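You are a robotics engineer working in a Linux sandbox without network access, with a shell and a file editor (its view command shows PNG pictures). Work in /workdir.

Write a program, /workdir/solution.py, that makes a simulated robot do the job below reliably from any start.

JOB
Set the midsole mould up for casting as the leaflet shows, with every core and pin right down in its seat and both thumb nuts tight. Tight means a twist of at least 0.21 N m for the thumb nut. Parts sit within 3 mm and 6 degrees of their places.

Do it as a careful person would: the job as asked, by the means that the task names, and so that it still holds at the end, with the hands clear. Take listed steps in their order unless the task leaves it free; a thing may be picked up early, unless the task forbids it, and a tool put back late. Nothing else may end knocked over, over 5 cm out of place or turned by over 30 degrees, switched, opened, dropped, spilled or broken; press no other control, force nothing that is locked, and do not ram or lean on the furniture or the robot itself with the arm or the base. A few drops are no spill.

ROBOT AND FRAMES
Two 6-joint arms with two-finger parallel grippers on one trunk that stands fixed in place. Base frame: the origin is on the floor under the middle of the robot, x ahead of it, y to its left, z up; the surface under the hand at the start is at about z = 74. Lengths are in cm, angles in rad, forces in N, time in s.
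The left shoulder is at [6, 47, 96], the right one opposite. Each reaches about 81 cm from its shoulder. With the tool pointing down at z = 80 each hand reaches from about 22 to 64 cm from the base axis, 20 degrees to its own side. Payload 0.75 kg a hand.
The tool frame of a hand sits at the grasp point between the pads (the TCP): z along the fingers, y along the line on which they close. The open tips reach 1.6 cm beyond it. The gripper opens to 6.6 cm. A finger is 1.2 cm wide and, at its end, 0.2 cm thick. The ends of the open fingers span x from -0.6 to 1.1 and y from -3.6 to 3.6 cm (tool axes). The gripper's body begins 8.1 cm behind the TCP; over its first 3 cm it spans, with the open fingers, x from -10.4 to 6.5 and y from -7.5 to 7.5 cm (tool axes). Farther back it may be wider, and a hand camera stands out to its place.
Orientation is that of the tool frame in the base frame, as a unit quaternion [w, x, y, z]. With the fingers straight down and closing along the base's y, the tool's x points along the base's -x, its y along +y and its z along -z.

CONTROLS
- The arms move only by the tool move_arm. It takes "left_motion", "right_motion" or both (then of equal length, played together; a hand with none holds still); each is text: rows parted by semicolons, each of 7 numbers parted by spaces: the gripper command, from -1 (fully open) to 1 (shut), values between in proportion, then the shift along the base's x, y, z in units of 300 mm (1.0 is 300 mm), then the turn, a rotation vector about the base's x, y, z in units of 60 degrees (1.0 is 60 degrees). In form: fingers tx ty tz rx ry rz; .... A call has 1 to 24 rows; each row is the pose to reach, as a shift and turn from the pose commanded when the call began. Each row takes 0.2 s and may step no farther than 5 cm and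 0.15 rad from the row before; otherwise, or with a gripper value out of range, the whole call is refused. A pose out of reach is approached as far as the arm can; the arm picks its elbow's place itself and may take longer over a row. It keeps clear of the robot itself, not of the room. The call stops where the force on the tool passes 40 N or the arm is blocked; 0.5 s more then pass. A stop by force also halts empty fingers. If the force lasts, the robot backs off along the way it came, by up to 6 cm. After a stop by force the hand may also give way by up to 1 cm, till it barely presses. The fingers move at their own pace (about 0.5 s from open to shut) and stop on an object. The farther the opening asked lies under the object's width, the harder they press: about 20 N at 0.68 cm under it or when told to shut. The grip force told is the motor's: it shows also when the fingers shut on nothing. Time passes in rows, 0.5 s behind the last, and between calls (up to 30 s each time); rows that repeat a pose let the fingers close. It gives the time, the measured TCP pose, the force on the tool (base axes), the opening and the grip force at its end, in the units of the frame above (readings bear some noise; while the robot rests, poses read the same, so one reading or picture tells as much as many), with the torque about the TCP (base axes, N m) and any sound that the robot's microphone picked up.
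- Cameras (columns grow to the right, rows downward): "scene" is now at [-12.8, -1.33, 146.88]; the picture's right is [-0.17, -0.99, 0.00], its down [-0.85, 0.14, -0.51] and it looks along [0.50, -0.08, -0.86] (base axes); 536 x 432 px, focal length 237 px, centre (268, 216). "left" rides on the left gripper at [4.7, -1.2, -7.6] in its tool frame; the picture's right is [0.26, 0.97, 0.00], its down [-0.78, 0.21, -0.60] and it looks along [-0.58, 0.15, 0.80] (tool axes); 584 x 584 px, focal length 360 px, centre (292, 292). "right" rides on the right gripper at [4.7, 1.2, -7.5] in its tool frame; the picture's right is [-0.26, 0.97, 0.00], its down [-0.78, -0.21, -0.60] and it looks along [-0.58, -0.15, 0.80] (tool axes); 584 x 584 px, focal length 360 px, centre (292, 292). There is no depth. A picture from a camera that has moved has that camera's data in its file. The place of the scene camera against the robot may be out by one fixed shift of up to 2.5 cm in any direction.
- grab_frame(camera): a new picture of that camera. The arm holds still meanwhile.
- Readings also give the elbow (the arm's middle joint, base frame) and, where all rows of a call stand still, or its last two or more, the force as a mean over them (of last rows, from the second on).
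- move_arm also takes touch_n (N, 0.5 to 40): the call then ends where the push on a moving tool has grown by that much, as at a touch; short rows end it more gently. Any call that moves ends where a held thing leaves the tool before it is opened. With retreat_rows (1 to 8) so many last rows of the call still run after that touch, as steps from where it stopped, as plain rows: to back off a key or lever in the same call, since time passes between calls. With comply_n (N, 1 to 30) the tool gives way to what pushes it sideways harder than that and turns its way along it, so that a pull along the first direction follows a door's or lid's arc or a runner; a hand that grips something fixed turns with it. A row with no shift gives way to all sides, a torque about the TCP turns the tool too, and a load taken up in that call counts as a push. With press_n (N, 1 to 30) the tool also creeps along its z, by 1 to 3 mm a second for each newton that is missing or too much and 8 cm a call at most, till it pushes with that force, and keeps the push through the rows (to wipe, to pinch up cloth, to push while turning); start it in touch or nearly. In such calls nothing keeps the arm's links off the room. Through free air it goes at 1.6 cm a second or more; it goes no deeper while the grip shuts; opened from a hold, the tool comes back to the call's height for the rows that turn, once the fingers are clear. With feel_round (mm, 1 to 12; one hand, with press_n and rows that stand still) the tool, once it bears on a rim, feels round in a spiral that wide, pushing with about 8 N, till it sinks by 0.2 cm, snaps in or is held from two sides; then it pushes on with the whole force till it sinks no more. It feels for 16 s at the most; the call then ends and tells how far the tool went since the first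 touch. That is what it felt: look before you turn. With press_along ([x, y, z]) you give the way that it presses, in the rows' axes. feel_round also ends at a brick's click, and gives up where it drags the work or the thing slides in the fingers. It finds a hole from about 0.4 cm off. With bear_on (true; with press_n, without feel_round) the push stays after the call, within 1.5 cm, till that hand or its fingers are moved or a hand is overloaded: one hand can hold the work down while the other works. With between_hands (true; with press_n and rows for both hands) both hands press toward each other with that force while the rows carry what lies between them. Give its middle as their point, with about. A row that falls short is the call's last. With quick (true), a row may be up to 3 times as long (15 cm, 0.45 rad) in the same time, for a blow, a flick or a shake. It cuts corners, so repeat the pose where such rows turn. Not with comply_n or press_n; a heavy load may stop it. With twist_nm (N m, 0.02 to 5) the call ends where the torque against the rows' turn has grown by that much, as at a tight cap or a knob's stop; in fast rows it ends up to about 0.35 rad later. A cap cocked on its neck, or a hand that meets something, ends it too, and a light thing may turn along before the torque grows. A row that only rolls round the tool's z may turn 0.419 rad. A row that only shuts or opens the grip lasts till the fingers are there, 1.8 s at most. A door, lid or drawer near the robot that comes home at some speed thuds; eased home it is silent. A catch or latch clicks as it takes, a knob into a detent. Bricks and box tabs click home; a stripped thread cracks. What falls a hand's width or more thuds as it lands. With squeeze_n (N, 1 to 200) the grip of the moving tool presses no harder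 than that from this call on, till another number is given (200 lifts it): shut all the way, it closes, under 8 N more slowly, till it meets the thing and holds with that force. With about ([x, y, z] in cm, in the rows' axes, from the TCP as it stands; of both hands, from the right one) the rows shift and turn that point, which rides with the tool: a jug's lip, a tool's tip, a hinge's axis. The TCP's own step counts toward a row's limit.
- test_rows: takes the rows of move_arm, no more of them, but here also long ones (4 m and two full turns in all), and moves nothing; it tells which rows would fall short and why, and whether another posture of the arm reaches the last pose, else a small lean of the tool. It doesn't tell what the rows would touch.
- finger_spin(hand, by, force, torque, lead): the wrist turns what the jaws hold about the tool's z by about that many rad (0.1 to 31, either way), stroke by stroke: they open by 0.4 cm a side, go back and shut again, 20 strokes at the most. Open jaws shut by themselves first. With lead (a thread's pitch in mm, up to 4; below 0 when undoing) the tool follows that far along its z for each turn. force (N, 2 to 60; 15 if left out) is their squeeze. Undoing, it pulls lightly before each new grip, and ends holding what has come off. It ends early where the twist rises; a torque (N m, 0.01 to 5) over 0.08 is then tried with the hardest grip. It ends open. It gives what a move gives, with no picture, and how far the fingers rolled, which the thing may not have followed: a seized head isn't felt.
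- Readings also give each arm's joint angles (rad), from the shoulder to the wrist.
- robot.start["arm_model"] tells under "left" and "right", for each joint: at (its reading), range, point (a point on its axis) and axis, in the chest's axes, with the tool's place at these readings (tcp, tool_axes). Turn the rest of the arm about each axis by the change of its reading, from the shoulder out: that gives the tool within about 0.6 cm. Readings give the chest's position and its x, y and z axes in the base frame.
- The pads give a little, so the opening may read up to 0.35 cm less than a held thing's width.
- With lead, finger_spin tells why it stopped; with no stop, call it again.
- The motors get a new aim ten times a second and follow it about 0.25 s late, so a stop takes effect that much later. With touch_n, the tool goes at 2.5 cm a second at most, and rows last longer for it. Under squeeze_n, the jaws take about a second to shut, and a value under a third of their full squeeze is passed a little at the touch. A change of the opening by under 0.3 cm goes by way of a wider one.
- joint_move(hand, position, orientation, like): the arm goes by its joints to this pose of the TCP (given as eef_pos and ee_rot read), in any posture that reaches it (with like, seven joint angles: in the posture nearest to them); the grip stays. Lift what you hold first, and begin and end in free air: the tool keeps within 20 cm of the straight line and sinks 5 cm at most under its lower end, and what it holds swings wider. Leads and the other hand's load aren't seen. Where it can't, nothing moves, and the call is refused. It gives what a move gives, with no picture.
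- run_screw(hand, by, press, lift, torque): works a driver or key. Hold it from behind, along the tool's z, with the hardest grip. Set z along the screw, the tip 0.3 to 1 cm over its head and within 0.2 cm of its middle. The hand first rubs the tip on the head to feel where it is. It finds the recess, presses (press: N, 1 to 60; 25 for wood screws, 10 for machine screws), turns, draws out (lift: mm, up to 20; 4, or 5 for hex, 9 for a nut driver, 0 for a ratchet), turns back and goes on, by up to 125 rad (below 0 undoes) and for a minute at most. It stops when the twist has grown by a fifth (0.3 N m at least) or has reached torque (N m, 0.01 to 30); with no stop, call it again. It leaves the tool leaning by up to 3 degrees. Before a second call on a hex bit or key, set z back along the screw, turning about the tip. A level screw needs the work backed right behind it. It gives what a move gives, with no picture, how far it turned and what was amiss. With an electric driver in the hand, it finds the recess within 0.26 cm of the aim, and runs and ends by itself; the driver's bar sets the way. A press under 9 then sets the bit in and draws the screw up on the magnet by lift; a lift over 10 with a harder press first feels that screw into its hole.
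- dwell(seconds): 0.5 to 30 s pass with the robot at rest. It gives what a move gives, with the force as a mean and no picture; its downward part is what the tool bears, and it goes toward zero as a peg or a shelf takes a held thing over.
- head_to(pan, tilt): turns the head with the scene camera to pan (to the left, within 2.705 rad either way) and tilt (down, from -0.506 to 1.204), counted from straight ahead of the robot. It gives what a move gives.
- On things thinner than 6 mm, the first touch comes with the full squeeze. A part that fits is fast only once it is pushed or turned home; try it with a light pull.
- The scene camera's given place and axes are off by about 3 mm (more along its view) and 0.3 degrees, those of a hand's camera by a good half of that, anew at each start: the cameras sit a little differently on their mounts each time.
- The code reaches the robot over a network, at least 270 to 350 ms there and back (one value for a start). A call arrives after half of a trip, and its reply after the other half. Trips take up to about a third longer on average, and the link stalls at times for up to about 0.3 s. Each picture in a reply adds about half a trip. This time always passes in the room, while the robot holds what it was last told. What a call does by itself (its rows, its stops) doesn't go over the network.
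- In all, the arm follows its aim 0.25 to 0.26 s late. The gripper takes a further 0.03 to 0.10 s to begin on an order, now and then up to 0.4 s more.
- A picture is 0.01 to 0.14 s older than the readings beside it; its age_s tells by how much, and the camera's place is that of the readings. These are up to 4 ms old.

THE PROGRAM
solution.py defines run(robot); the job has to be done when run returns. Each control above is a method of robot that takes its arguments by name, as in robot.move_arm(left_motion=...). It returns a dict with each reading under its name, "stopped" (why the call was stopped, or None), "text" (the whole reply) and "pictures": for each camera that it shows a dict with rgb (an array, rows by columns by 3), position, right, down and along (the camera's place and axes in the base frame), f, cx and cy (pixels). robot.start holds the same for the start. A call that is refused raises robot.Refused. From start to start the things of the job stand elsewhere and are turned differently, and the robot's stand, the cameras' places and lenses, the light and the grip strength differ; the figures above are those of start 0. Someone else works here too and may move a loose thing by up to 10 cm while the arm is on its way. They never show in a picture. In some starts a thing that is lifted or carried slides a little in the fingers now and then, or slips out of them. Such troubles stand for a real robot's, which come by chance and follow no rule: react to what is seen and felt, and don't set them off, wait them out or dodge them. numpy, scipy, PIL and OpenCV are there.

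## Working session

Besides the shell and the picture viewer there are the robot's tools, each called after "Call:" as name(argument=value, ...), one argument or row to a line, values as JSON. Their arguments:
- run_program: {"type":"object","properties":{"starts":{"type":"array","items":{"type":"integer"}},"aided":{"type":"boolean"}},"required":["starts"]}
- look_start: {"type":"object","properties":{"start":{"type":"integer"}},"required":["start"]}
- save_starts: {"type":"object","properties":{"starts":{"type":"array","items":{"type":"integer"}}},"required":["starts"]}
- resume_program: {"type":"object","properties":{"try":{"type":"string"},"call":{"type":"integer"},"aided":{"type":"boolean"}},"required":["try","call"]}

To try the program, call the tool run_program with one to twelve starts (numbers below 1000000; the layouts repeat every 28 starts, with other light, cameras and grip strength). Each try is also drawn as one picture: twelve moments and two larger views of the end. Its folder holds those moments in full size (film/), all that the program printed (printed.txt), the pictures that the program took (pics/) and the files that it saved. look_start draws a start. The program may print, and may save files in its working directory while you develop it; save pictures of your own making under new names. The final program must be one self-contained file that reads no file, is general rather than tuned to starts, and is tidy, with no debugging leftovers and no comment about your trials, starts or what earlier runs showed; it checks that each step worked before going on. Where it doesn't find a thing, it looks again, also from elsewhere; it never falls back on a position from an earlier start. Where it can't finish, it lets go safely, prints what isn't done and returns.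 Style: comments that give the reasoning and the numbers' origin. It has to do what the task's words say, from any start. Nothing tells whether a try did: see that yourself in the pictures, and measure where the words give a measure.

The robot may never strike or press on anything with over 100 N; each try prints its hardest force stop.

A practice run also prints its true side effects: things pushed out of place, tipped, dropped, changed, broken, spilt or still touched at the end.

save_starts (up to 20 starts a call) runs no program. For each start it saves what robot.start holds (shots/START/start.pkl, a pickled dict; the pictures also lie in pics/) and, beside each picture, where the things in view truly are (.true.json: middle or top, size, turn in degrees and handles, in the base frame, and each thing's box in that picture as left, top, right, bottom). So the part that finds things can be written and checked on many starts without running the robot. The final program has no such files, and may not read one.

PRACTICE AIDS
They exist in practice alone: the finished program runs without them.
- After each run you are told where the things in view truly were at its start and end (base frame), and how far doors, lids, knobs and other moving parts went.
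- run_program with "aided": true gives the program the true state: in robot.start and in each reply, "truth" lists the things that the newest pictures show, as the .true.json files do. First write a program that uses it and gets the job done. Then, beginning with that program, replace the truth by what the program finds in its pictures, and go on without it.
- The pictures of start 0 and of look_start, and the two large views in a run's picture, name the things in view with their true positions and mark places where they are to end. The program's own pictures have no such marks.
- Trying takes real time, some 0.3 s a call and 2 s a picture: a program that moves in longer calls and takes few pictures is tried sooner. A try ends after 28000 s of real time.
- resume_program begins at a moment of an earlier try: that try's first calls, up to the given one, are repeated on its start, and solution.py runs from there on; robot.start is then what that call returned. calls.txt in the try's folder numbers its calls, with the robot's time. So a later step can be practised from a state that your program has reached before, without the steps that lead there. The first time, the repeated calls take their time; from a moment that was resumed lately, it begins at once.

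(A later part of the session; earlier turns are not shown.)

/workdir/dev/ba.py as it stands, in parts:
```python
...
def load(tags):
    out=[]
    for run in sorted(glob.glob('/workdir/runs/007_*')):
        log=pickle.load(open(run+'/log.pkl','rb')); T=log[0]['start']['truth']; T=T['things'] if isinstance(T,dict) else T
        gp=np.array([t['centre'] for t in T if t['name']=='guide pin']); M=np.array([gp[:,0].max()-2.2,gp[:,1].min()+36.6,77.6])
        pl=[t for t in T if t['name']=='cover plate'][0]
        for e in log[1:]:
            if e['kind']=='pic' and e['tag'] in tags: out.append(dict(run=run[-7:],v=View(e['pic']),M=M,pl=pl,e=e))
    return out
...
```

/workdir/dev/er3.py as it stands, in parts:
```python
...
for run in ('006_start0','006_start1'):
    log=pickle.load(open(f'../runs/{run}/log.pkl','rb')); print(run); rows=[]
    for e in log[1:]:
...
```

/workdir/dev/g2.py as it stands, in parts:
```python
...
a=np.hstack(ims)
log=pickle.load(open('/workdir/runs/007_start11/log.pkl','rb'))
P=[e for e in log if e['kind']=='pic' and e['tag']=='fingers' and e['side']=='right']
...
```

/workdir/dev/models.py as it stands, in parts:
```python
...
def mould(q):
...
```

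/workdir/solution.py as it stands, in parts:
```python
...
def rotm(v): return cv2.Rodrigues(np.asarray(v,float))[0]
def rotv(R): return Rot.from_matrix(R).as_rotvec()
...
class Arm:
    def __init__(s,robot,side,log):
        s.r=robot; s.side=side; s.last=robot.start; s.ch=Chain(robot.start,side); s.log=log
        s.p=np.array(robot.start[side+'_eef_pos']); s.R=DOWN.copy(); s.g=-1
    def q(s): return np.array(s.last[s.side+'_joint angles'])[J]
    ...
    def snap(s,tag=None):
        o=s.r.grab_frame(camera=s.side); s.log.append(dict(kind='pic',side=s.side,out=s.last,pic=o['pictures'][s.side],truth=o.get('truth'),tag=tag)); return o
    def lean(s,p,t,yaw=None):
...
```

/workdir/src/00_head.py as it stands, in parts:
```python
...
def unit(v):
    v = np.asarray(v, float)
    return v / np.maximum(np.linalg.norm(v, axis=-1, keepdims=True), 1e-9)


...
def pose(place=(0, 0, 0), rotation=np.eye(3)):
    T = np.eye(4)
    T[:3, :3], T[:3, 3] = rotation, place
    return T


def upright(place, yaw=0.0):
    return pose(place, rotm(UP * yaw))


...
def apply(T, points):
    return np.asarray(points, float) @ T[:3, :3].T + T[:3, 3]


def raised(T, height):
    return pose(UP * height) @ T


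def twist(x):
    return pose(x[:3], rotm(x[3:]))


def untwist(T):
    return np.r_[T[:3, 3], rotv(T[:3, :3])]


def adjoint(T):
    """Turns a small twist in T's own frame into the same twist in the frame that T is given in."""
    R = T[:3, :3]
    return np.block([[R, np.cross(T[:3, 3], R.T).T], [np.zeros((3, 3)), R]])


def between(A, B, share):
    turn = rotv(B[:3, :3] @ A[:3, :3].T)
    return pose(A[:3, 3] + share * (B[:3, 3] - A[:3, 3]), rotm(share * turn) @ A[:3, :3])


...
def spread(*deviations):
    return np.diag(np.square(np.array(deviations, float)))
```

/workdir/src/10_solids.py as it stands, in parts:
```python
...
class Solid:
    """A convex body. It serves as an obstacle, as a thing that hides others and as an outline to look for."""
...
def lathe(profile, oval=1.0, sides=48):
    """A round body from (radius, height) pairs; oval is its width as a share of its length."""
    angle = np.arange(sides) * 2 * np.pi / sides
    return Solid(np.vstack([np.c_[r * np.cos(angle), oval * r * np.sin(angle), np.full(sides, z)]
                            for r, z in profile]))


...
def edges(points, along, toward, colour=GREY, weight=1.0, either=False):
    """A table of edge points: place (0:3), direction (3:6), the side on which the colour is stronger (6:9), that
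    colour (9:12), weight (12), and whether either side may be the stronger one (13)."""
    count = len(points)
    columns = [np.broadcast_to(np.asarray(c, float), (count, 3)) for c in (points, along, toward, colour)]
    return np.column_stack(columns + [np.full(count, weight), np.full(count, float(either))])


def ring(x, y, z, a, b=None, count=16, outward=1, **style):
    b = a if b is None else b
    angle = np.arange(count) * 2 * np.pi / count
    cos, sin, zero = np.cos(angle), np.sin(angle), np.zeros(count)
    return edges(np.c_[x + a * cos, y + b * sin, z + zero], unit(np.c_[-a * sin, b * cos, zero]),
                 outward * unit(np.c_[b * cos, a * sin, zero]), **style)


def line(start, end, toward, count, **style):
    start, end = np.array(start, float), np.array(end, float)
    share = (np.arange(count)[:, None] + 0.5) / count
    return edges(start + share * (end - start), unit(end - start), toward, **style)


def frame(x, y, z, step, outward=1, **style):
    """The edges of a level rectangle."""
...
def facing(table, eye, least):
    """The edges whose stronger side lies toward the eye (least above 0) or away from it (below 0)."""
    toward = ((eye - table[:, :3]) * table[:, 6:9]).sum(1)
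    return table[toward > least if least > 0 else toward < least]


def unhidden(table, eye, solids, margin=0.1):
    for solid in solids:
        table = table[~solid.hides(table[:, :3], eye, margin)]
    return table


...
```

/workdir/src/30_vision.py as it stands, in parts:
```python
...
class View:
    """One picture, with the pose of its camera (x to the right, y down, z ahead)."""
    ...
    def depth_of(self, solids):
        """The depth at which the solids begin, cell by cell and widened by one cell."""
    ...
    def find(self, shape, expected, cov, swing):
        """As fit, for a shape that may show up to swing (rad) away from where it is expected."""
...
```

```bash
cd /workdir && cat > src/20_shapes.py <<'EOF'


# ---------------------------------------------------------------- the things of the job
# Sizes were measured on the things themselves, in pictures from several sides.

BENCH = 74.0                # height of the bench top

# The mould's frame lies in the middle of its top face, with x toward the toe. The plate's frame is laid out alike.
MOULD_HEIGHT = 3.8
FLOOR = -0.8                # of the cavity
PLATE_THICKNESS = 0.8
GUIDE_HOLES = [(-7.8, 3.9), (8.2, -3.9), (-7.8, -3.9)]
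PIN_HOLES = [(-5.0, 1.79), (0.6, 2.16), (4.7, 2.53), (-5.0, -1.94), (0.6, -2.41), (4.7, -2.33)]
STUDS = [(-11.6, 0.0), (11.6, 0.0)]
HEEL_SEAT, BALL_SEAT, ARCH_SEAT, SPRUE_HOLE = (-5.2, 0.0), (2.9, 0.0), (-1.4, -0.2), (6.6, 0.3)
CAVITY = CubicSpline(np.arange(22), [
    (-7.99, -0.01), (-7.51, 1.47), (-6.44, 2.3), (-5.21, 2.3), (-3.01, 2.05), (-1.01, 2.1), (0.46, 2.5), (2.3, 2.95),
    (4.49, 2.95), (6.31, 2.7), (7.68, 1.95), (7.98, 0.3), (7.56, -1.23), (6.54, -2.4), (4.99, -2.9), (3.0, -3.13),
    (1.0, -3.04), (-1.5, -2.73), (-4.0, -2.56), (-5.81, -2.47), (-7.35, -1.72), (-7.99, -0.01)], bc_type="periodic")

MOULD_BLOCK = box((-13.5, 13.5), (-5.5, 5.5), (-3.0, 0.0))
MOULD_BASE = box((-15.5, 15.5), (-6.5, 6.5), (-MOULD_HEIGHT, -3.0))
STUD_SOLIDS = [lathe([(0.42, 0.0), (0.42, 2.0)], sides=10).at(pose((x, y, 0))) for x, y in STUDS]
PLATE_SLAB = box((-13.2, 13.2), (-5.2, 5.2), (-PLATE_THICKNESS, 0.0))
PLATE_HANDLE = box((-2.4, -1.2), (-2.4, 2.4), (0.0, 2.4))


def cavity_rim():
    """The rim on the side of -y; the other side looks much like the floor behind it."""
    marks = np.arange(10.5, 22.0, 0.25)
    along = unit(CAVITY(marks, 1))
    zero = np.zeros(len(marks))
    return edges(np.c_[CAVITY(marks), zero], np.c_[along, zero], np.c_[-along[:, 1], along[:, 0], zero], weight=0.3)


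MOULD_TOP = np.vstack([frame((-13.5, 13.5), (-5.5, 5.5), 0, 0.45, -1), cavity_rim()] +
                      [ring(x, y, 0, 0.62, count=24) for x, y in GUIDE_HOLES])
MOULD_FLOOR = np.vstack([ring(x, y, FLOOR, 0.285, count=12) for x, y in PIN_HOLES] +
                        [ring(*HEEL_SEAT, FLOOR, 1.34, 1.14, 28), ring(*BALL_SEAT, FLOOR, 1.545, 1.44, 28),
                         frame((-2.75, -0.05), (-0.95, 0.55), FLOOR, 0.35)])
MOULD_FOOT = frame((-13.5, 13.5), (-5.5, 5.5), -3.0, 0.9, -1, weight=0.4)
PLATE_TOP = np.vstack([frame((-13.2, 13.2), (-5.2, 5.2), 0, 0.45, -1), ring(*SPRUE_HOLE, 0, 0.53),
                       ring(*HEEL_SEAT, 0, 1.44, 1.24, 28), ring(*BALL_SEAT, 0, 1.635, 1.535, 28)] +
                      [ring(x, y, 0, 0.635, count=24) for x, y in GUIDE_HOLES] +
                      [ring(x, y, 0, 0.31, count=12) for x, y in PIN_HOLES] + [ring(x, y, 0, 0.47) for x, y in STUDS])
HANDLE_FOOT = frame((-2.4, -1.2), (-2.4, 2.4), 0, 0.5, weight=0.5)
HANDLE_TOP = frame((-2.4, -1.2), (-2.4, 2.4), 2.4, 0.5, weight=0.5)


def mould_edges(eye):
    opening = CAVITY(np.arange(0, 21, 0.25)).astype(np.float32)
    floor = MOULD_FLOOR[:, :3]
    passing = floor + (eye - floor) * (FLOOR / (FLOOR - eye[2]))
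    clear = [cv2.pointPolygonTest(opening, (float(x), float(y)), True) > 0.12 for x, y, _ in passing]
    return unhidden(np.vstack([MOULD_TOP, MOULD_FLOOR[clear], facing(MOULD_FOOT, eye, -2.0)]), eye, STUD_SOLIDS)


def plate_edges(eye):
    return np.vstack([unhidden(PLATE_TOP, eye, [PLATE_HANDLE], 0.15),
                      facing(HANDLE_FOOT, eye, 0.5), facing(HANDLE_TOP, eye, -0.5)])


# ---------------------------------------------------------------- the gripper, in its tool frame

def finger_edges(width):
    """The edges of the two black fingers that show against the bench from the hand's camera."""
    tables = []
    for side in (-1, 1):
        def corner(x, out, z):
            return x, side * (width / 2 + out), z
        tables += [line(corner(-0.157, 0.02, 1.6), corner(-1.8, 0.473, -3.0), (0, -side, 0), 30),
                   line(corner(0.809, 0.315, 1.6), corner(1.449, 1.604, -1.5), (0, side, 0), 20),
                   line(corner(-0.06, 0.02, 1.6), corner(0.71, 0.02, 1.6), (0, 0, 1), 8)]
    return np.vstack(tables)


def finger_solids(width):
    """Each finger in two pieces, from sections of (z, least x, most x, inner face, outer face)."""
    sections = [(1.6, -0.16, 0.81, 0.0, 0.32), (0.0, -0.75, 1.2, 0.1, 1.0), (-3.0, -1.8, 1.9, 0.3, 2.1),
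                (-5.7, -2.9, 3.2, 0.0, 2.4), (-8.1, -2.2, 2.2, 0.0, 2.4)]
    return [Solid([(x, side * (width / 2 + out), z) for z, low, high, inner, outer in piece
                   for x in (low, high) for out in (inner, outer)])
            for side in (-1, 1) for piece in (sections[:3], sections[2:])]


def body_solids(camera_side):
    """The rail, the camera, the motor's housing and the wrist."""
    return [box((-2.5, 2.5), (-7.5, 7.5), (-10.2, -8.0)),
            box((2.5, 6.7), (1.2 * camera_side - 2.6, 1.2 * camera_side + 2.6), (-10.5, -7.0)),
            box((-10.5, -2.5), (-3.2, 3.2), (-14.0, -9.6)),
            box((-3.5, 3.5), (-3.8, 3.8), (-23.0, -10.0))]
EOF
cat > src/40_arm.py <<'EOF'


# ---------------------------------------------------------------- the arms

class Chain:
    """An arm's joints: waist, shoulder, elbow, forearm roll, wrist pitch and wrist roll. Their signs are those
    of the right arm; lengths come from the robot's own arm model."""

    USED = [0, 1, 3, 4, 5, 6]
    AXES = np.eye(3)[[2, 1, 1, 0, 1, 0]]
    TOOL_AXES = rotm((0, np.pi / 2, 0))

    def __init__(self, start, side):
        model = start["arm_model"][side]
        at, points, axes, limits = (np.array(model[key])[self.USED] for key in ("at", "point", "axis", "range"))
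        self.shoulder = points[1] + start["chest position"]
        upper, fore, hand = points[2] - points[1], points[4] - points[2], np.array(model["tcp"]) - points[4]
        self.signs = np.sign([axes[0, 2], 1, 1, axes[3] @ fore, 1, axes[5] @ hand])
        self.low, self.high = np.sort(limits * self.signs[:, None], axis=1).T
        self.lengths = np.linalg.norm([upper, fore, hand], axis=1)
        self.crook = np.arccos(upper[2] / self.lengths[0]) - at[1]      # the elbow's reading when the arm is straight
        up, forward = self.lengths[0] * np.cos(self.crook), self.lengths[0] * np.sin(self.crook)
        self.links = np.array([(0, 0, 0), (forward, 0, up), (self.lengths[1], 0, 0), (0, 0, 0),
                               (self.lengths[2], 0, 0), (0, 0, 0)])

    def walk(self, q):
        """The tool's pose, and each joint's place and axis."""
        R, place, places, axes = np.eye(3), self.shoulder, [], []
        for axis, link, angle in zip(self.AXES, self.links, q - [0, 0, np.pi / 2, 0, 0, 0]):
            places.append(place)
            axes.append(R @ axis)
            R = R @ rotm(axis * angle)
            place = place + R @ link
        return pose(place, R @ self.TOOL_AXES), np.array(places), np.array(axes)

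    def forward(self, q):
        return self.walk(q)[0]

    def inverse(self, T):
        """The joints for a pose, with the elbow up and the wrist bent down; None beyond the arm's length."""
        upper, fore, hand = self.lengths
        x, y, z = T[:3, 3] - hand * T[:3, 2] - self.shoulder
        cos_bend = (x * x + y * y + z * z - upper ** 2 - fore ** 2) / (2 * upper * fore)
        if abs(cos_bend) > 1:
            return None
        bend, waist = np.arccos(cos_bend), np.arctan2(y, x)
        lean = np.arctan2(np.hypot(x, y), z) - np.arctan2(fore * np.sin(bend), upper + fore * cos_bend)
        W = (rotm(UP * waist) @ rotm((0, lean + bend - np.pi / 2, 0))).T @ T[:3, :3] @ self.TOOL_AXES.T
        return np.array([waist, lean - self.crook, bend + self.crook, np.arctan2(W[1, 0], -W[2, 0]),
                         np.arccos(np.clip(W[0, 0], -1, 1)), np.arctan2(W[0, 1], W[0, 2])])


class Arm:
    """One arm with its camera. Its joints read up to 3 degrees wrong, so it learns from pictures of the mould where
    its hand really is. All poses that it takes and gives are real ones."""

    # Friction lets each joint trail its command by SLACK in the direction it last moved; weight pulls it down by SAG.
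    SLACK = np.array([3.0, 16.0, 7.0, 6.0, 6.0, 6.0]) / 1000
    SAG = np.array([0.0, 15.0, 5.0, 0.0, -10.0, 0.0]) / 1000
    FULL_WIDTH = 6.6

    def __init__(self, robot, side):
        self.robot, self.side, self.chain = robot, side, Chain(robot.start, side)
        self.reading = robot.start
        self.opening = self.FULL_WIDTH
        self.trail = np.zeros(6)            # where each joint is in its slack, from -1 to 1
        self.q = self.read_joints()
        self.given_mount = inv(self.chain.forward(self.q)) @ View(robot.start["pictures"][side]).camera
        self.mount = self.given_mount
        self.mount_cov = spread(0.17, 0.17, 0.17, 0.003, 0.003, 0.003)
        self.body = body_solids(np.sign(self.mount[1, 3]))
        # The errors: six joint offsets, a twist of the camera, and a shift of the shoulder against the mould.
        self.errors = np.zeros(15)
        self.errors_cov = spread(*[0.04] * 6, *[0.2] * 3, *[0.004] * 3, 1.5, 1.5, 0.3)

    # ---- where the hand is

    def read_joints(self):
        """Joint readings have three decimals; the tool's place is told more finely, so it trims them."""
        q = np.array(self.reading[self.side + "_joint angles"])[Chain.USED] * self.chain.signs
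        T, places, axes = self.chain.walk(q)
        slope = np.cross(axes, T[:3, 3] - places).T
        miss = self.reading[self.side + "_eef_pos"] - T[:3, 3]
        return q + slope.T @ np.linalg.solve(slope @ slope.T + 100 * np.eye(3), miss)

    def camera_at(self, q):
        errors = self.errors
        return pose(errors[12:]) @ self.chain.forward(q + errors[:6]) @ self.given_mount @ twist(errors[6:12])

    def tool_at(self, q):
        return self.camera_at(q) @ inv(self.mount)

    def joints_for(self, T):
        errors = self.errors
        q = self.chain.inverse(pose(-errors[12:]) @ T @ self.mount @ inv(self.given_mount @ twist(errors[6:12])))
        return None if q is None else q - errors[:6]

    @property
    def tool(self):
        return self.tool_at(self.q)

    @property
    def width(self):
        return self.reading[self.side + "_width"]

    @property
    def force(self):
        return np.array(self.reading[self.side + "_ft_force"])

    def camera_slope(self, q):
        """How the errors move the camera, as twists in its own frame."""
        camera = self.camera_at(q)
        _, places, axes = self.chain.walk(q + self.errors[:6])
        back = camera[:3, :3].T
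        joints = np.vstack([back @ np.cross(axes, camera[:3, 3] - places - self.errors[12:]).T, back @ axes.T])
        return np.hstack([joints, np.eye(6), np.vstack([back, np.zeros((3, 3))])])

    # What the joint offsets leave unexplained: about 0.7 mm and 0.1 degrees.
    REST = spread(0.07, 0.07, 0.07, 0.002, 0.002, 0.002)

    def doubt(self, view, T):
        """The covariance that a thing at T seems to have in a view, because the hand's pose is unsure."""
        slope, A = self.camera_slope(view.q), adjoint(inv(T) @ view.camera)
        return A @ (slope @ self.errors_cov @ slope.T + self.REST) @ A.T

    def learn(self, view, fit, real):
        """A Kalman step: a thing that is really at one pose showed at another. Moves the view and the fit along."""
        in_camera = inv(view.camera) @ fit.T
        A = adjoint(inv(in_camera))
        noise = np.linalg.inv(A.T @ fit.info @ A + 1e-2 * np.eye(6)) + self.REST
        before = self.errors
        for _ in range(3):
            slope = self.camera_slope(view.q)
            miss = untwist(inv(self.camera_at(view.q)) @ real @ inv(in_camera))
            gain = self.errors_cov @ slope.T @ np.linalg.inv(slope @ self.errors_cov @ slope.T + noise)
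            self.errors = before + gain @ (miss + slope @ (self.errors - before))
        self.errors_cov = (np.eye(15) - gain @ slope) @ self.errors_cov
        view.camera = self.camera_at(view.q)
        fit.T = view.camera @ in_camera

    def look(self):
        """A picture from the hand. Its camera data tell the joints' present readings."""
        view = View(self.robot.grab_frame(camera=self.side)["pictures"][self.side])
        _, places, axes = self.chain.walk(self.q)
        read = self.chain.forward(self.q) @ self.given_mount
        slope = np.vstack([np.cross(axes, read[:3, 3] - places).T, 20 * axes.T])
        miss = np.r_[view.camera[:3, 3] - read[:3, 3], 20 * rotv(view.camera[:3, :3] @ read[:3, :3].T)]
        self.note_joints(self.q + np.linalg.solve(slope.T @ slope + np.eye(6), slope.T @ miss), np.zeros(6))
        view.q, view.camera = self.q, self.camera_at(self.q)
        view.hand = view.depth = view.depth_of([solid.at(self.tool) for solid in finger_solids(self.width)])
        return view

    def measure_mount(self, view):
        """Finds the open fingers in a picture, and so the camera's place on the hand."""
        hand, table = view.hand, finger_edges(self.width)
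        view.depth = np.full_like(hand, 1e3)
        expected = view.camera @ inv(self.mount)
        A = adjoint(self.mount)
        fit = view.fit(lambda eye: table, expected, A @ self.mount_cov @ A.T, rounds=((24, 3.0),) + View.WIDE)
        view.depth = hand
        if fit.share > 0.6:
            self.mount = inv(fit.T) @ view.camera
        return fit.share > 0.6

    # ---- moving

    def note_joints(self, q, commanded):
        moved = q - self.q
        self.trail = np.clip(self.trail + (commanded - moved) / self.SLACK, -1, 1)
        self.q = q

    def note(self, reading, commanded=np.zeros(6)):
        self.reading = reading
        self.note_joints(self.read_joints(), commanded)
        return reading

    def command(self):
        """The joints that the arm is being told to hold, as near as they can be known."""
        return self.q - self.SAG + self.trail * self.SLACK

    def send(self, changes, hold=1, **options):
        """One call: rows that change the commanded joints by these amounts, and rows that hold the last."""
        start = self.command()
        origin = self.chain.forward(start)
        rows = []
        for change in list(changes) + [changes[-1]] * hold:
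            T = self.chain.forward(start + change)
            rows.append(np.r_[1 - 2 * self.opening / self.FULL_WIDTH, (T[:3, 3] - origin[:3, 3]) / 30,
                              rotv(T[:3, :3] @ origin[:3, :3].T) / (np.pi / 3)])
        text = "; ".join(" ".join(f"{value:.6f}" for value in row) for row in rows)
        return self.note(self.robot.move_arm(**{self.side + "_motion": text}, **options), changes[-1])

    def follow(self, path, eager=1.0, hold=1, **options):
        """Goes through a list of joint values. Each joint's command leads by its slack, so that it starts on time."""
        trail, previous, changes = self.trail, self.q, []
        for q in path:
            lead = np.clip((q - previous) / 0.0006, -1, 1)
            trail = trail + eager * np.abs(lead) * (np.sign(lead) - trail)
            changes.append(q - self.q + (trail - self.trail) * self.SLACK)
            previous = q
        done = np.zeros(6)
        for k in range(0, len(changes), 20):
            piece = np.array(changes[k:k + 20])
            reading = self.send(piece - done, hold if k + 20 >= len(changes) else 0, **options)
            done = piece[-1]
            if reading["stopped"]:
                break
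        return reading

    def line_to(self, T, step=2.0):
        """The joint values along a straight way."""
        here = self.tool
        x = untwist(inv(here) @ T)
        count = int(max(np.linalg.norm(x[:3]) / step, np.linalg.norm(x[3:]) / (0.04 * step))) + 1
        return [self.joints_for(between(here, T, (k + 1) / count)) for k in range(count)]

    def swing_to(self, q):
        """The joint values along a way on which all joints turn evenly, within the limits of a row."""
        count = 1
        while True:
            path = np.linspace(self.q, q, count + 1)
            poses = [self.chain.forward(point) for point in path]
            steps = np.array([untwist(inv(A) @ B) for A, B in zip(poses, poses[1:])])
            excess = max(np.linalg.norm(steps[:, :3], axis=1).max() / 3.0,
                         np.linalg.norm(steps[:, 3:], axis=1).max() / 0.1)
            if excess <= 1:
                return path[1:]
            count = max(count + 1, int(count * excess))

    def slide(self, T, step=2.0, **options):
        return self.follow(self.line_to(T, step), **options)

    def swing(self, T):
        return self.follow(self.swing_to(self.joints_for(T)))

    def grip(self, opening, **options):
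        self.opening = opening
        return self.send([np.zeros(6)], 3, **options)
EOF
cat > dev/build.py <<'EOF'
"""build.py [final | extra files...]: concatenates src/*.py (+ dev extras) into solution.py"""
import glob,sys
src=''.join(open(f).read() for f in sorted(glob.glob('/workdir/src/*.py')))
for f in sys.argv[1:]:
    if f!='final': src+='\n\n'+open('/workdir/dev/'+f+'.py').read()
open('/workdir/solution.py','w').write(src)
compile(src,'solution.py','exec'); print(len(src.splitlines()),'lines')
EOF
cat > dev/t1.py <<'EOF'
from lib import *
import time
class R: pass
for run in ('007_start0','007_start11','007_start4'):
    log=pickle.load(open(f'../runs/{run}/log.pkl','rb')); r=R(); r.start=log[0]['start']
    T=r.start['truth']; T=T['things'] if isinstance(T,dict) else T
    gp=np.array([t['centre'] for t in T if t['name']=='guide pin'])
    M=upright([gp[:,0].max()-2.2,gp[:,1].min()+36.6,77.8],-np.pi/2)
    A={s:Arm(r,s) for s in ('left','right')}
    for a in A.values():
        print(a.side,'fk miss',a.chain.forward(a.q)[:3,3]-r.start[a.side+'_eef_pos'],a.chain.inverse(a.chain.forward(a.q))-a.q,a.given_mount[:3,3])
    for e in log[1:]:
        if e['kind']!='pic' or e['tag'] not in('mould','fingers'): continue
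        a=A[e['side']]; a.note(e['out']); r.grab_frame=lambda camera:{'pictures':{camera:e['pic']}}
        t0=time.time(); q0=a.q; v=a.look()
        if a.width>6:
            m=a.mount; ok=a.measure_mount(v); ms=untwist(inv(a.given_mount)@a.mount)*[10,10,10,1000,1000,1000]; tip=apply(a.mount@inv(m),[0.3,0,1.2]); a.mount=m
        else: ok=None
        if e['tag']=='mould':
            cov=a.doubt(v,M)
            f=v.find(mould_edges,M,cov,0.12) if a.errors_cov[0,0]>0.001 and a.errors_cov[2,2]>0.001 else v.fit(mould_edges,M,cov)
            d=(f.T@inv(M)@a.tool)[:3,3]-a.tool[:3,3]
            a.learn(v,f,M)
            print(a.side,'%.0f %.2f'%(f.count,f.share),'innov',d*10,'res',((f.T@inv(M)@a.tool)[:3,3]-a.tool[:3,3])*10,'dq',np.abs(v.q-q0).max().round(4),ok,tip,'%.2fs'%(time.time()-t0))
    for a in A.values(): print(a.errors)
    if run=='007_start11': break
EOF
cd dev && python3 t1.py
```

```text
left fk miss [-0.001  0.002 -0.001] [ 0.  0.  0. -0. -0.  0.] [ 4.815 -1.24  -7.566]
right fk miss [ 0.002  0.001 -0.002] [-0.  0. -0. -0.  0. -0.] [ 4.771  1.255 -7.615]
right 311 0.99 innov [-7.911  5.544  1.988] res [-0.046  0.01  -0.028] dq 0.0025 True [0.298 0.206 1.184] 0.53s
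right 260 1.00 innov [-0.893 -0.221 -0.976] res [-0.238  0.161 -0.249] dq 0.0015 True [0.298 0.206 1.184] 0.06s
right 136 0.93 innov [0.75  2.003 0.932] res [0.021 0.312 0.338] dq 0.002 True [0.298 0.207 1.175] 0.07s
right 237 0.98 innov [0.024 0.902 0.103] res [-0.058  0.434  0.006] dq 0.0021 True [0.297 0.206 1.182] 0.06s
right 206 0.97 innov [-0.304  1.142  0.295] res [-0.122  0.321 -0.03 ] dq 0.002 True [0.298 0.21  1.185] 0.07s
right 284 0.99 innov [-0.426  0.011 -0.676] res [-0.279  0.046 -0.525] dq 0.0028 True [0.298 0.208 1.179] 0.06s
right 288 0.99 innov [0.777 0.458 0.446] res [0.188 0.274 0.324] dq 0.0022 True [0.298 0.205 1.18 ] 0.07s
right 236 0.98 innov [-0.112 -0.065 -0.181] res [-0.077 -0.058 -0.155] dq 0.0013 True [0.297 0.206 1.183] 0.08s
right 261 0.98 innov [-0.593 -0.294 -0.444] res [-0.397 -0.228 -0.333] dq 0.0019 True [0.299 0.208 1.178] 0.08s
right 265 0.98 innov [-0.277  0.284  0.019] res [-0.252  0.241  0.013] dq 0.0029 True [0.297 0.206 1.182] 0.06s
right 280 0.99 innov [ 0.793 -0.269  0.482] res [ 0.515 -0.241  0.304] dq 0.0033 True [0.298 0.207 1.182] 0.08s
right 323 0.99 innov [-0.432  0.304 -0.069] res [-0.376  0.273 -0.055] dq 0.0017 True [0.297 0.206 1.183] 0.07s
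right 206 0.95 innov [ 0.442 -0.365  0.311] res [ 0.331 -0.297  0.198] dq 0.0017 True [0.299 0.205 1.18 ] 0.06s
right 239 0.96 innov [0.19  0.018 0.027] res [0.15  0.01  0.013] dq 0.0026 True [0.298 0.207 1.185] 0.07s
right 177 0.96 innov [-0.064  0.091  0.14 ] res [-0.066  0.067  0.109] dq 0.0009 True [0.298 0.205 1.182] 0.07s
right 363 1.00 innov [0.223 0.366 0.022] res [ 0.139  0.236 -0.025] dq 0.0027 True [0.298 0.209 1.183] 0.09s
left 367 0.98 innov [-5.919 -0.559  1.498] res [-0.008  0.004 -0.002] dq 0.0028 True [ 0.236 -0.069  1.166] 0.46s
left 387 0.99 innov [ 0.109 -0.068 -0.155] res [ 0.04  -0.021 -0.073] dq 0.0023 True [ 0.238 -0.071  1.164] 0.07s
left 395 0.98 innov [-0.472  0.042 -0.014] res [-0.034  0.1   -0.018] dq 0.0021 True [ 0.239 -0.069  1.165] 0.08s
left 282 0.99 innov [-0.276  0.703 -0.093] res [-0.026  0.114  0.064] dq 0.0019 True [ 0.236 -0.069  1.169] 0.07s
left 340 0.98 innov [-0.164 -0.011 -0.175] res [-0.074 -0.065 -0.089] dq 0.0049 True [ 0.238 -0.069  1.165] 0.09s
left 266 0.98 innov [0.046 0.005 0.076] res [ 0.023 -0.     0.058] dq 0.0026 True [ 0.236 -0.068  1.173] 0.09s
left 210 0.98 innov [-0.027  0.279  0.024] res [-0.003  0.223  0.03 ] dq 0.0017 True [ 0.237 -0.069  1.172] 0.08s
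left 401 0.98 innov [ 0.01  -0.117 -0.028] res [ 0.005 -0.092 -0.032] dq 0.0025 True [ 0.237 -0.07   1.169] 0.09s
[-0.006 -0.001  0.006  0.023  0.001 -0.002 -0.037 -0.005 -0.036 -0.     0.     0.     0.773 -0.125  0.009]
[-0.004 -0.006  0.004  0.034  0.038 -0.041  0.11  -0.077  0.03   0.001  0.004  0.002  1.463 -0.323 -0.028]
left fk miss [-0.004  0.003  0.   ] [0. 0. 0. 0. 0. 0.] [ 4.734 -1.163 -7.576]
right fk miss [0.771 0.362 0.129] [-0. -0. -0. -0.  0. -0.] [ 6.675  0.359 -6.509]
right 171 0.96 innov [-2.193 -7.504 -3.502] res [0.056 0.008 0.059] dq 0.2061 False [0.3 0.  1.2] 0.38s
right 244 0.96 innov [-2.11   0.456 -0.285] res [-0.58   0.375  0.027] dq 0.2159 False [0.3 0.  1.2] 0.05s
right 318 0.95 innov [-2.591 -1.031  0.8  ] res [-0.291  0.024  0.578] dq 0.2679 False [0.3 0.  1.2] 0.05s
right 258 0.89 innov [-0.813  0.232  0.41 ] res [-0.399  0.202  0.322] dq 0.2604 False [0.3 0.  1.2] 0.05s
right 121 0.59 innov [ 1.647 -2.467  1.482] res [ 0.524 -1.4    1.247] dq 0.3241 False [0.3 0.  1.2] 0.05s
right 194 0.89 innov [ 0.852 -0.062  0.072] res [ 0.502 -0.121  0.06 ] dq 0.1951 False [0.3 0.  1.2] 0.05s
right 173 0.98 innov [ 0.529 -0.369  0.884] res [ 0.252 -0.294  0.643] dq 0.1586 False [0.3 0.  1.2] 0.05s
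right 281 0.97 innov [ 0.313  3.942 -0.14 ] res [0.021 2.153 0.052] dq 0.195 False [0.3 0.  1.2] 0.07s
right 284 0.94 innov [ 0.001  0.588 -1.253] res [ 0.013  0.515 -1.09 ] dq 0.1746 False [0.3 0.  1.2] 0.07s
right 246 0.89 innov [-3.61  -1.942 -0.221] res [-2.314 -1.012 -0.003] dq 0.3871 False [0.3 0.  1.2] 0.05s
right 297 0.98 innov [-2.484 -2.069 -0.644] res [-1.562 -0.973 -0.13 ] dq 0.2216 False [0.3 0.  1.2] 0.06s
right 38 0.16 innov [2.26  0.92  1.239] res [0.896 0.074 0.433] dq 0.3478 False [0.3 0.  1.2] 0.05s
right 210 0.83 innov [0.448 1.639 0.893] res [0.32  1.314 0.688] dq 0.2485 False [0.3 0.  1.2] 0.07s
right 66 0.27 innov [0.805 0.084 0.737] res [ 0.473 -0.051  0.505] dq 0.3284 False [0.3 0.  1.2] 0.08s
right 19 0.09 innov [-0.067 -0.169 -0.018] res [-0.036 -0.134 -0.005] dq 0.5621 False [0.3 0.  1.2] 0.07s
right 264 0.98 innov [ 0.461 -1.374 -0.007] res [ 0.443 -1.239  0.007] dq 0.2326 False [0.3 0.  1.2] 0.08s
left 270 0.95 innov [-4.29   1.094 -0.599] res [-0.013 -0.002 -0.003] dq 0.0023 True [ 0.39  -0.056  1.204] 0.39s
left 285 0.98 innov [0.447 0.488 0.131] res [0.078 0.12  0.071] dq 0.0017 True [ 0.392 -0.056  1.201] 0.06s
left 206 0.94 innov [0.189 0.357 0.207] res [0.023 0.02  0.095] dq 0.0042 True [ 0.391 -0.054  1.204] 0.06s
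left 278 0.98 innov [-0.073  0.225 -0.079] res [-0.042  0.134 -0.063] dq 0.003 True [ 0.391 -0.056  1.2  ] 0.07s
left 271 0.95 innov [-0.034  0.139  0.047] res [0.    0.02  0.034] dq 0.0033 True [ 0.39  -0.057  1.198] 0.07s
left 356 0.98 innov [-0.083 -0.041  0.12 ] res [-0.058 -0.022  0.095] dq 0.0029 True [ 0.391 -0.059  1.2  ] 0.06s
left 268 0.96 innov [ 0.064 -0.208  0.015] res [ 0.01  -0.128  0.01 ] dq 0.002 True [ 0.391 -0.057  1.202] 0.06s
left 336 0.97 innov [-0.079  0.193 -0.109] res [-0.055  0.147 -0.083] dq 0.0061 True [ 0.391 -0.056  1.199] 0.06s
[ 0.001  0.001 -0.003 -0.007 -0.004 -0.005  0.044 -0.043 -0.04   0.002 -0.001 -0.001  0.335 -0.103 -0.014]
[ 0.015 -0.029  0.072 -0.005 -0.082  0.026  0.57  -0.12  -0.064  0.     0.004  0.002  1.034 -0.49   0.418]
```

```bash
cd /workdir && python3 - <<'EOF'
s=open('src/40_arm.py').read()
s=s.replace("""        self.crook = np.arccos(upper[2] / self.lengths[0]) - at[1]      # the elbow's reading when the arm is straight
""","""        # The upper arm is crooked forward, so this is also the elbow's reading when the arm is straight.
        self.crook = np.arctan2(np.cross(UP, upper) @ axes[1], upper[2]) - at[1]
""")
open('src/40_arm.py','w').write(s)
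EOF
cd dev && python3 t1.py | tail -30 | cut -c1-130; df -h /workdir | tail -1; ls ../runs/007_start0/pics | head -8; head -12 ../runs/007_start0/calls.txt | cut -c1-200; cat ../runs/007_start0/pics/*right.json | head -c 700
```

```text
[-0.006 -0.001  0.006  0.023  0.001 -0.002 -0.037 -0.005 -0.036 -0.     0.     0.     0.773 -0.124  0.009]
[-0.004 -0.006  0.004  0.034  0.038 -0.041  0.11  -0.076  0.03   0.001  0.004  0.002  1.463 -0.323 -0.027]
left fk miss [-0.004  0.003  0.   ] [-0.  0.  0. -0. -0.  0.] [ 4.734 -1.163 -7.576]
right fk miss [ 0.    -0.002 -0.   ] [ 0.  0.  0. -0. -0.  0.] [ 4.709  1.287 -7.632]
right 170 0.95 innov [-1.96  -5.38  -4.908] res [ 0.131 -0.013  0.058] dq 0.0043 True [0.351 0.113 1.107] 0.56s
right 240 0.96 innov [-0.258  0.123  0.199] res [-0.103 -0.04   0.068] dq 0.003 True [0.35  0.114 1.102] 0.09s
right 308 0.99 innov [-0.234  0.073  0.7  ] res [-0.081  0.039  0.357] dq 0.0033 True [0.351 0.115 1.105] 0.08s
right 255 0.98 innov [-0.59   0.125  0.136] res [-0.28   0.109  0.15 ] dq 0.004 True [0.351 0.114 1.103] 0.09s
right 202 0.99 innov [0.318 0.405 0.401] res [0.125 0.111 0.153] dq 0.0115 True [0.351 0.116 1.104] 0.08s
right 177 0.98 innov [ 0.27  -0.179 -0.376] res [ 0.149 -0.16  -0.298] dq 0.0032 True [0.351 0.114 1.104] 0.09s
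right 171 1.00 innov [ 0.212 -0.115 -0.19 ] res [ 0.127 -0.098 -0.155] dq 0.003 True [0.352 0.113 1.102] 0.08s
right 279 0.99 innov [-0.304  0.214 -0.184] res [-0.091  0.101 -0.11 ] dq 0.002 True [0.35  0.115 1.102] 0.09s
right 273 0.99 innov [-0.006 -0.099 -0.019] res [ 0.002 -0.084 -0.014] dq 0.003 True [0.351 0.114 1.104] 0.08s
right 246 0.97 innov [0.073 0.237 0.062] res [0.036 0.191 0.045] dq 0.0063 True [0.351 0.114 1.103] 0.09s
right 293 0.99 innov [ 0.276 -0.185 -0.14 ] res [ 0.19  -0.14  -0.108] dq 0.0062 True [0.351 0.113 1.105] 0.09s
right 235 0.99 innov [0.307 0.234 0.242] res [0.107 0.072 0.083] dq 0.0047 True [0.35  0.116 1.108] 0.09s
right 216 0.95 innov [-0.347 -0.133 -0.042] res [-0.268 -0.111 -0.007] dq 0.0025 True [0.35  0.114 1.104] 0.09s
right 202 0.99 innov [-0.007 -0.002 -0.334] res [ 0.028  0.031 -0.277] dq 0.0038 True [0.35  0.116 1.107] 0.09s
right 173 0.91 innov [-0.02   0.409  0.004] res [-0.05   0.341 -0.009] dq 0.0091 True [0.351 0.114 1.104] 0.08s
right 263 0.98 innov [-0.074 -0.064  0.117] res [-0.061 -0.058  0.108] dq 0.0038 True [0.35  0.116 1.104] 0.09s
left 270 0.95 innov [-4.29   1.094 -0.599] res [-0.013 -0.002 -0.003] dq 0.0023 True [ 0.39  -0.056  1.203] 0.59s
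left 285 0.98 innov [0.447 0.487 0.131] res [0.077 0.119 0.071] dq 0.0017 True [ 0.392 -0.056  1.201] 0.09s
left 206 0.94 innov [0.189 0.344 0.202] res [0.021 0.014 0.093] dq 0.0042 True [ 0.391 -0.054  1.204] 0.08s
left 278 0.98 innov [-0.073  0.234 -0.077] res [-0.042  0.14  -0.061] dq 0.003 True [ 0.391 -0.056  1.2  ] 0.09s
left 271 0.95 innov [-0.046  0.139  0.052] res [-0.002  0.019  0.037] dq 0.0033 True [ 0.39  -0.057  1.198] 0.08s
left 356 0.98 innov [-0.081 -0.04   0.121] res [-0.057 -0.021  0.096] dq 0.0029 True [ 0.39  -0.059  1.201] 0.09s
left 268 0.96 innov [ 0.065 -0.209  0.017] res [ 0.011 -0.128  0.011] dq 0.002 True [ 0.391 -0.057  1.202] 0.08s
left 336 0.97 innov [-0.081  0.193 -0.105] res [-0.057  0.147 -0.08 ] dq 0.0061 True [ 0.391 -0.056  1.199] 0.09s
[ 0.001  0.001 -0.003 -0.007 -0.004 -0.005  0.044 -0.042 -0.04   0.002 -0.001 -0.001  0.336 -0.1   -0.014]
[ 0.003  0.003  0.001 -0.011 -0.05   0.023  0.101  0.015 -0.082  0.     0.002  0.001 -0.414  0.012  0.076]
/dev/vda        252G  1.9G   80G   3% /
000_left.json
000_left.png
000_right.json
000_right.png
000_scene.json
000_scene.png
005_scene.json
005_scene.png
1 2.9 s move_arm
2 5.0 s move_arm
3 6.4 s head_to
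4 6.7 s grab_frame
5 9.5 s move_arm
6 9.8 s grab_frame
7 12.2 s move_arm
8 12.5 s grab_frame
9 14.3 s move_arm
10 14.6 s grab_frame
11 16.7 s move_arm
12 17.0 s grab_frame
{"position": [35.74, -39.75, 113.73], "right": [0.2544, 0.9671, -0.008], "down": [0.7843, -0.2015, 0.5867], "along": [0.5658, -0.1555, -0.8097], "f": 360.4, "cx": 292.0, "cy": 292.0, "age_s": 0.027}{"position": [38.41, -39.74, 91.84], "right": [-0.2884, 0.957, -0.0318], "down": [0.4339, 0.1602, 0.8867], "along": [0.8536, 0.242, -0.4613], "f": 360.4, "cx": 292.0, "cy": 292.0, "age_s": 0.049}{"position": [35.4, -37.43, 91.94], "right": [0.2284, 0.971, 0.0707], "down": [0.6766, -0.2105, 0.7057], "along": [0.7, -0.1133, -0.705], "f": 360.4, "cx": 292.0, "cy": 292.0, "age_s": 0.023}{"position": [43.17, -37.49, 93.24], "right": [0.0997, 0.9947, 0.0249], "down": [0.7506, -0.0917, 0.6544], "along": 
```

```bash
cd /workdir && cat > dev/spy.py <<'EOF'
# ---- development only
import pickle as _pk, glob as _gl, copy as _cp, traceback as _tb
np.set_printoptions(precision=3, suppress=True, linewidth=200)
def _strip(o):
    o = dict(o); o['pictures'] = {k: {a: b for a, b in p.items() if a != 'rgb'} for k, p in o.get('pictures', {}).items()}
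    return o
class _Refused(Exception): pass
class EndOfLog(BaseException): pass
class Spy:
    """Logs every call. With replay=(run prefix, n), the first n calls are answered from that run's log."""
    def __init__(s, robot, replay=None):
        s.robot, s.log, s.n, s.old, s.upto = robot, [], 0, [], 0
        s.Refused = robot.Refused if robot else _Refused
        if replay:
            folder = sorted(_gl.glob('/workdir/runs/' + replay[0] + '*'))[0]
            s.old = _pk.load(open(folder + '/log.pkl', 'rb')); s.upto = len(s.old) - 1 if replay[1] is None else replay[1]
            s.folder = folder
            s.start = s.load(0); s.log.append(s.old[0])
        else:
            s.start = robot.start; s.keep('start', {}, s.start)
    def load(s, n):
        e = s.old[n]; o = _cp.deepcopy(e['out'])
        for k, p in o['pictures'].items(): p['rgb'] = cv2.imdecode(e['jpg'][k], 1)
        return o
    def keep(s, name, kw, out):
        s.log.append(dict(name=name, kw=kw, out=_strip(out), jpg={k: cv2.imencode('.webp', p['rgb'], [cv2.IMWRITE_WEBP_QUALITY, 101])[1] if 0 else cv2.imencode('.png', p['rgb'], [cv2.IMWRITE_PNG_COMPRESSION, 1])[1] for k, p in out.get('pictures', {}).items()}))
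    def __getattr__(s, name):
        def call(**kw):
            if s.n < s.upto:
                s.n += 1
                assert s.old[s.n]['name'] == name, (s.n, s.old[s.n]['name'], name)
                s.log.append(s.old[s.n]); return s.load(s.n)
            if s.robot is None: raise EndOfLog()
            out = getattr(s.robot, name)(**kw); s.n += 1; s.keep(name, kw, out)
            return out
        return call
    def things(s, name):
        for e in s.log[::-1]:
            T = e['out'].get('truth'); T = T['things'] if isinstance(T, dict) else T
            got = [t for t in T or [] if t['name'] == name]
            if got: return got
        return []
    def dump(s): _pk.dump(s.log, open('log.pkl', 'wb'))
def spied(job, replay=None):
    def run(robot):
        spy = Spy(robot, replay)
        try: job(spy)
        except Exception: _tb.print_exc(file=__import__('sys').stdout)
        finally: spy.dump()
    return run
EOF
cat > dev/x0.py <<'EOF'
DOWN=np.diag([-1.,1,-1])
def tl(p,t=0.,az=0.): return pose(p,rotm(UP*az)@rotm((0,-t,0))@DOWN)
def mm(T,U): return untwist(pose(-T[:3,3])@U@pose(rotation=T[:3,:3].T))*[10,10,10,1000,1000,1000]
def calib(a,M,views,shape=mould_edges):
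    for i,T in enumerate(views):
        a.swing(T); v=a.look()
        if i==0: print('mount',a.measure_mount(v))
        f=v.find(shape,M,a.doubt(v,M),0.12) if i==0 else v.fit(shape,M,a.doubt(v,M))
        print('calib',round(f.count),round(f.share,2)); a.learn(v,f,M)
def setup(robot):
    L,R=Arm(robot,'left'),Arm(robot,'right')
    gp=np.array([t['centre'] for t in robot.things('guide pin')])
    M=upright([gp[:,0].max()-2.2,gp[:,1].min()+36.6,77.8],-np.pi/2)
    L.swing(tl((25,35,98))); R.swing(tl((30,-35,98)))
    m=M[:3,3]
    calib(R,M,[tl(m+(-10,-8,14),0.3,0.6),tl(m+(-3,-6,7),0.5,1.3),tl(m+(-2,-4,7),0.7,0.1)])
    return L,R,M
def settle(a,T,tol=0.06,n=5,eager=1.0,tag=''):
    for i in range(n):
        e=mm(T,a.tool); print('  settle',tag,e.round(1),'trail',a.trail.round(1))
        if np.linalg.norm(e[:2])<tol*10 and abs(e[2])<2: break
        a.follow([a.joints_for(T)],eager=eager,hold=2)
EOF
cat > dev/x1.py <<'EOF'
def job(robot):
    L,R,M=setup(robot); m=M[:3,3]; rng=np.random.default_rng(int(m[0]))
    for k in range(8):
        while True:
            T=tl(m+(rng.uniform(-5,5),rng.uniform(-30,5),rng.uniform(7,8)),rng.uniform(0,0.8),rng.uniform(0,1))
            q=R.joints_for(raised(T,-2))
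            if q is not None and q[2]>0.6 and q[4]>0.35 and q[1]<1.15: break
        print('q',q)
        R.swing(raised(T,4)); print('  swing',mm(raised(T,4),R.tool).round(1))
        R.slide(T,hold=2); q0=R.q; T0=R.tool
        for j in range(2):
            R.note(robot.dwell(seconds=0.5+1.5*j)); print('  dwell',((R.q-q0)*1000).round(1),mm(T0,R.tool).round(1)[:3])
        settle(R,T,0.03,6,1.0 if k%2 else 0.7)
        R.slide(raised(T,-2),step=0.5,hold=2); print('  down',mm(raised(T,-2),R.tool).round(1))
run=spied(job)
EOF
python3 dev/build.py spy x0 x1
```

```text
814 lines
```

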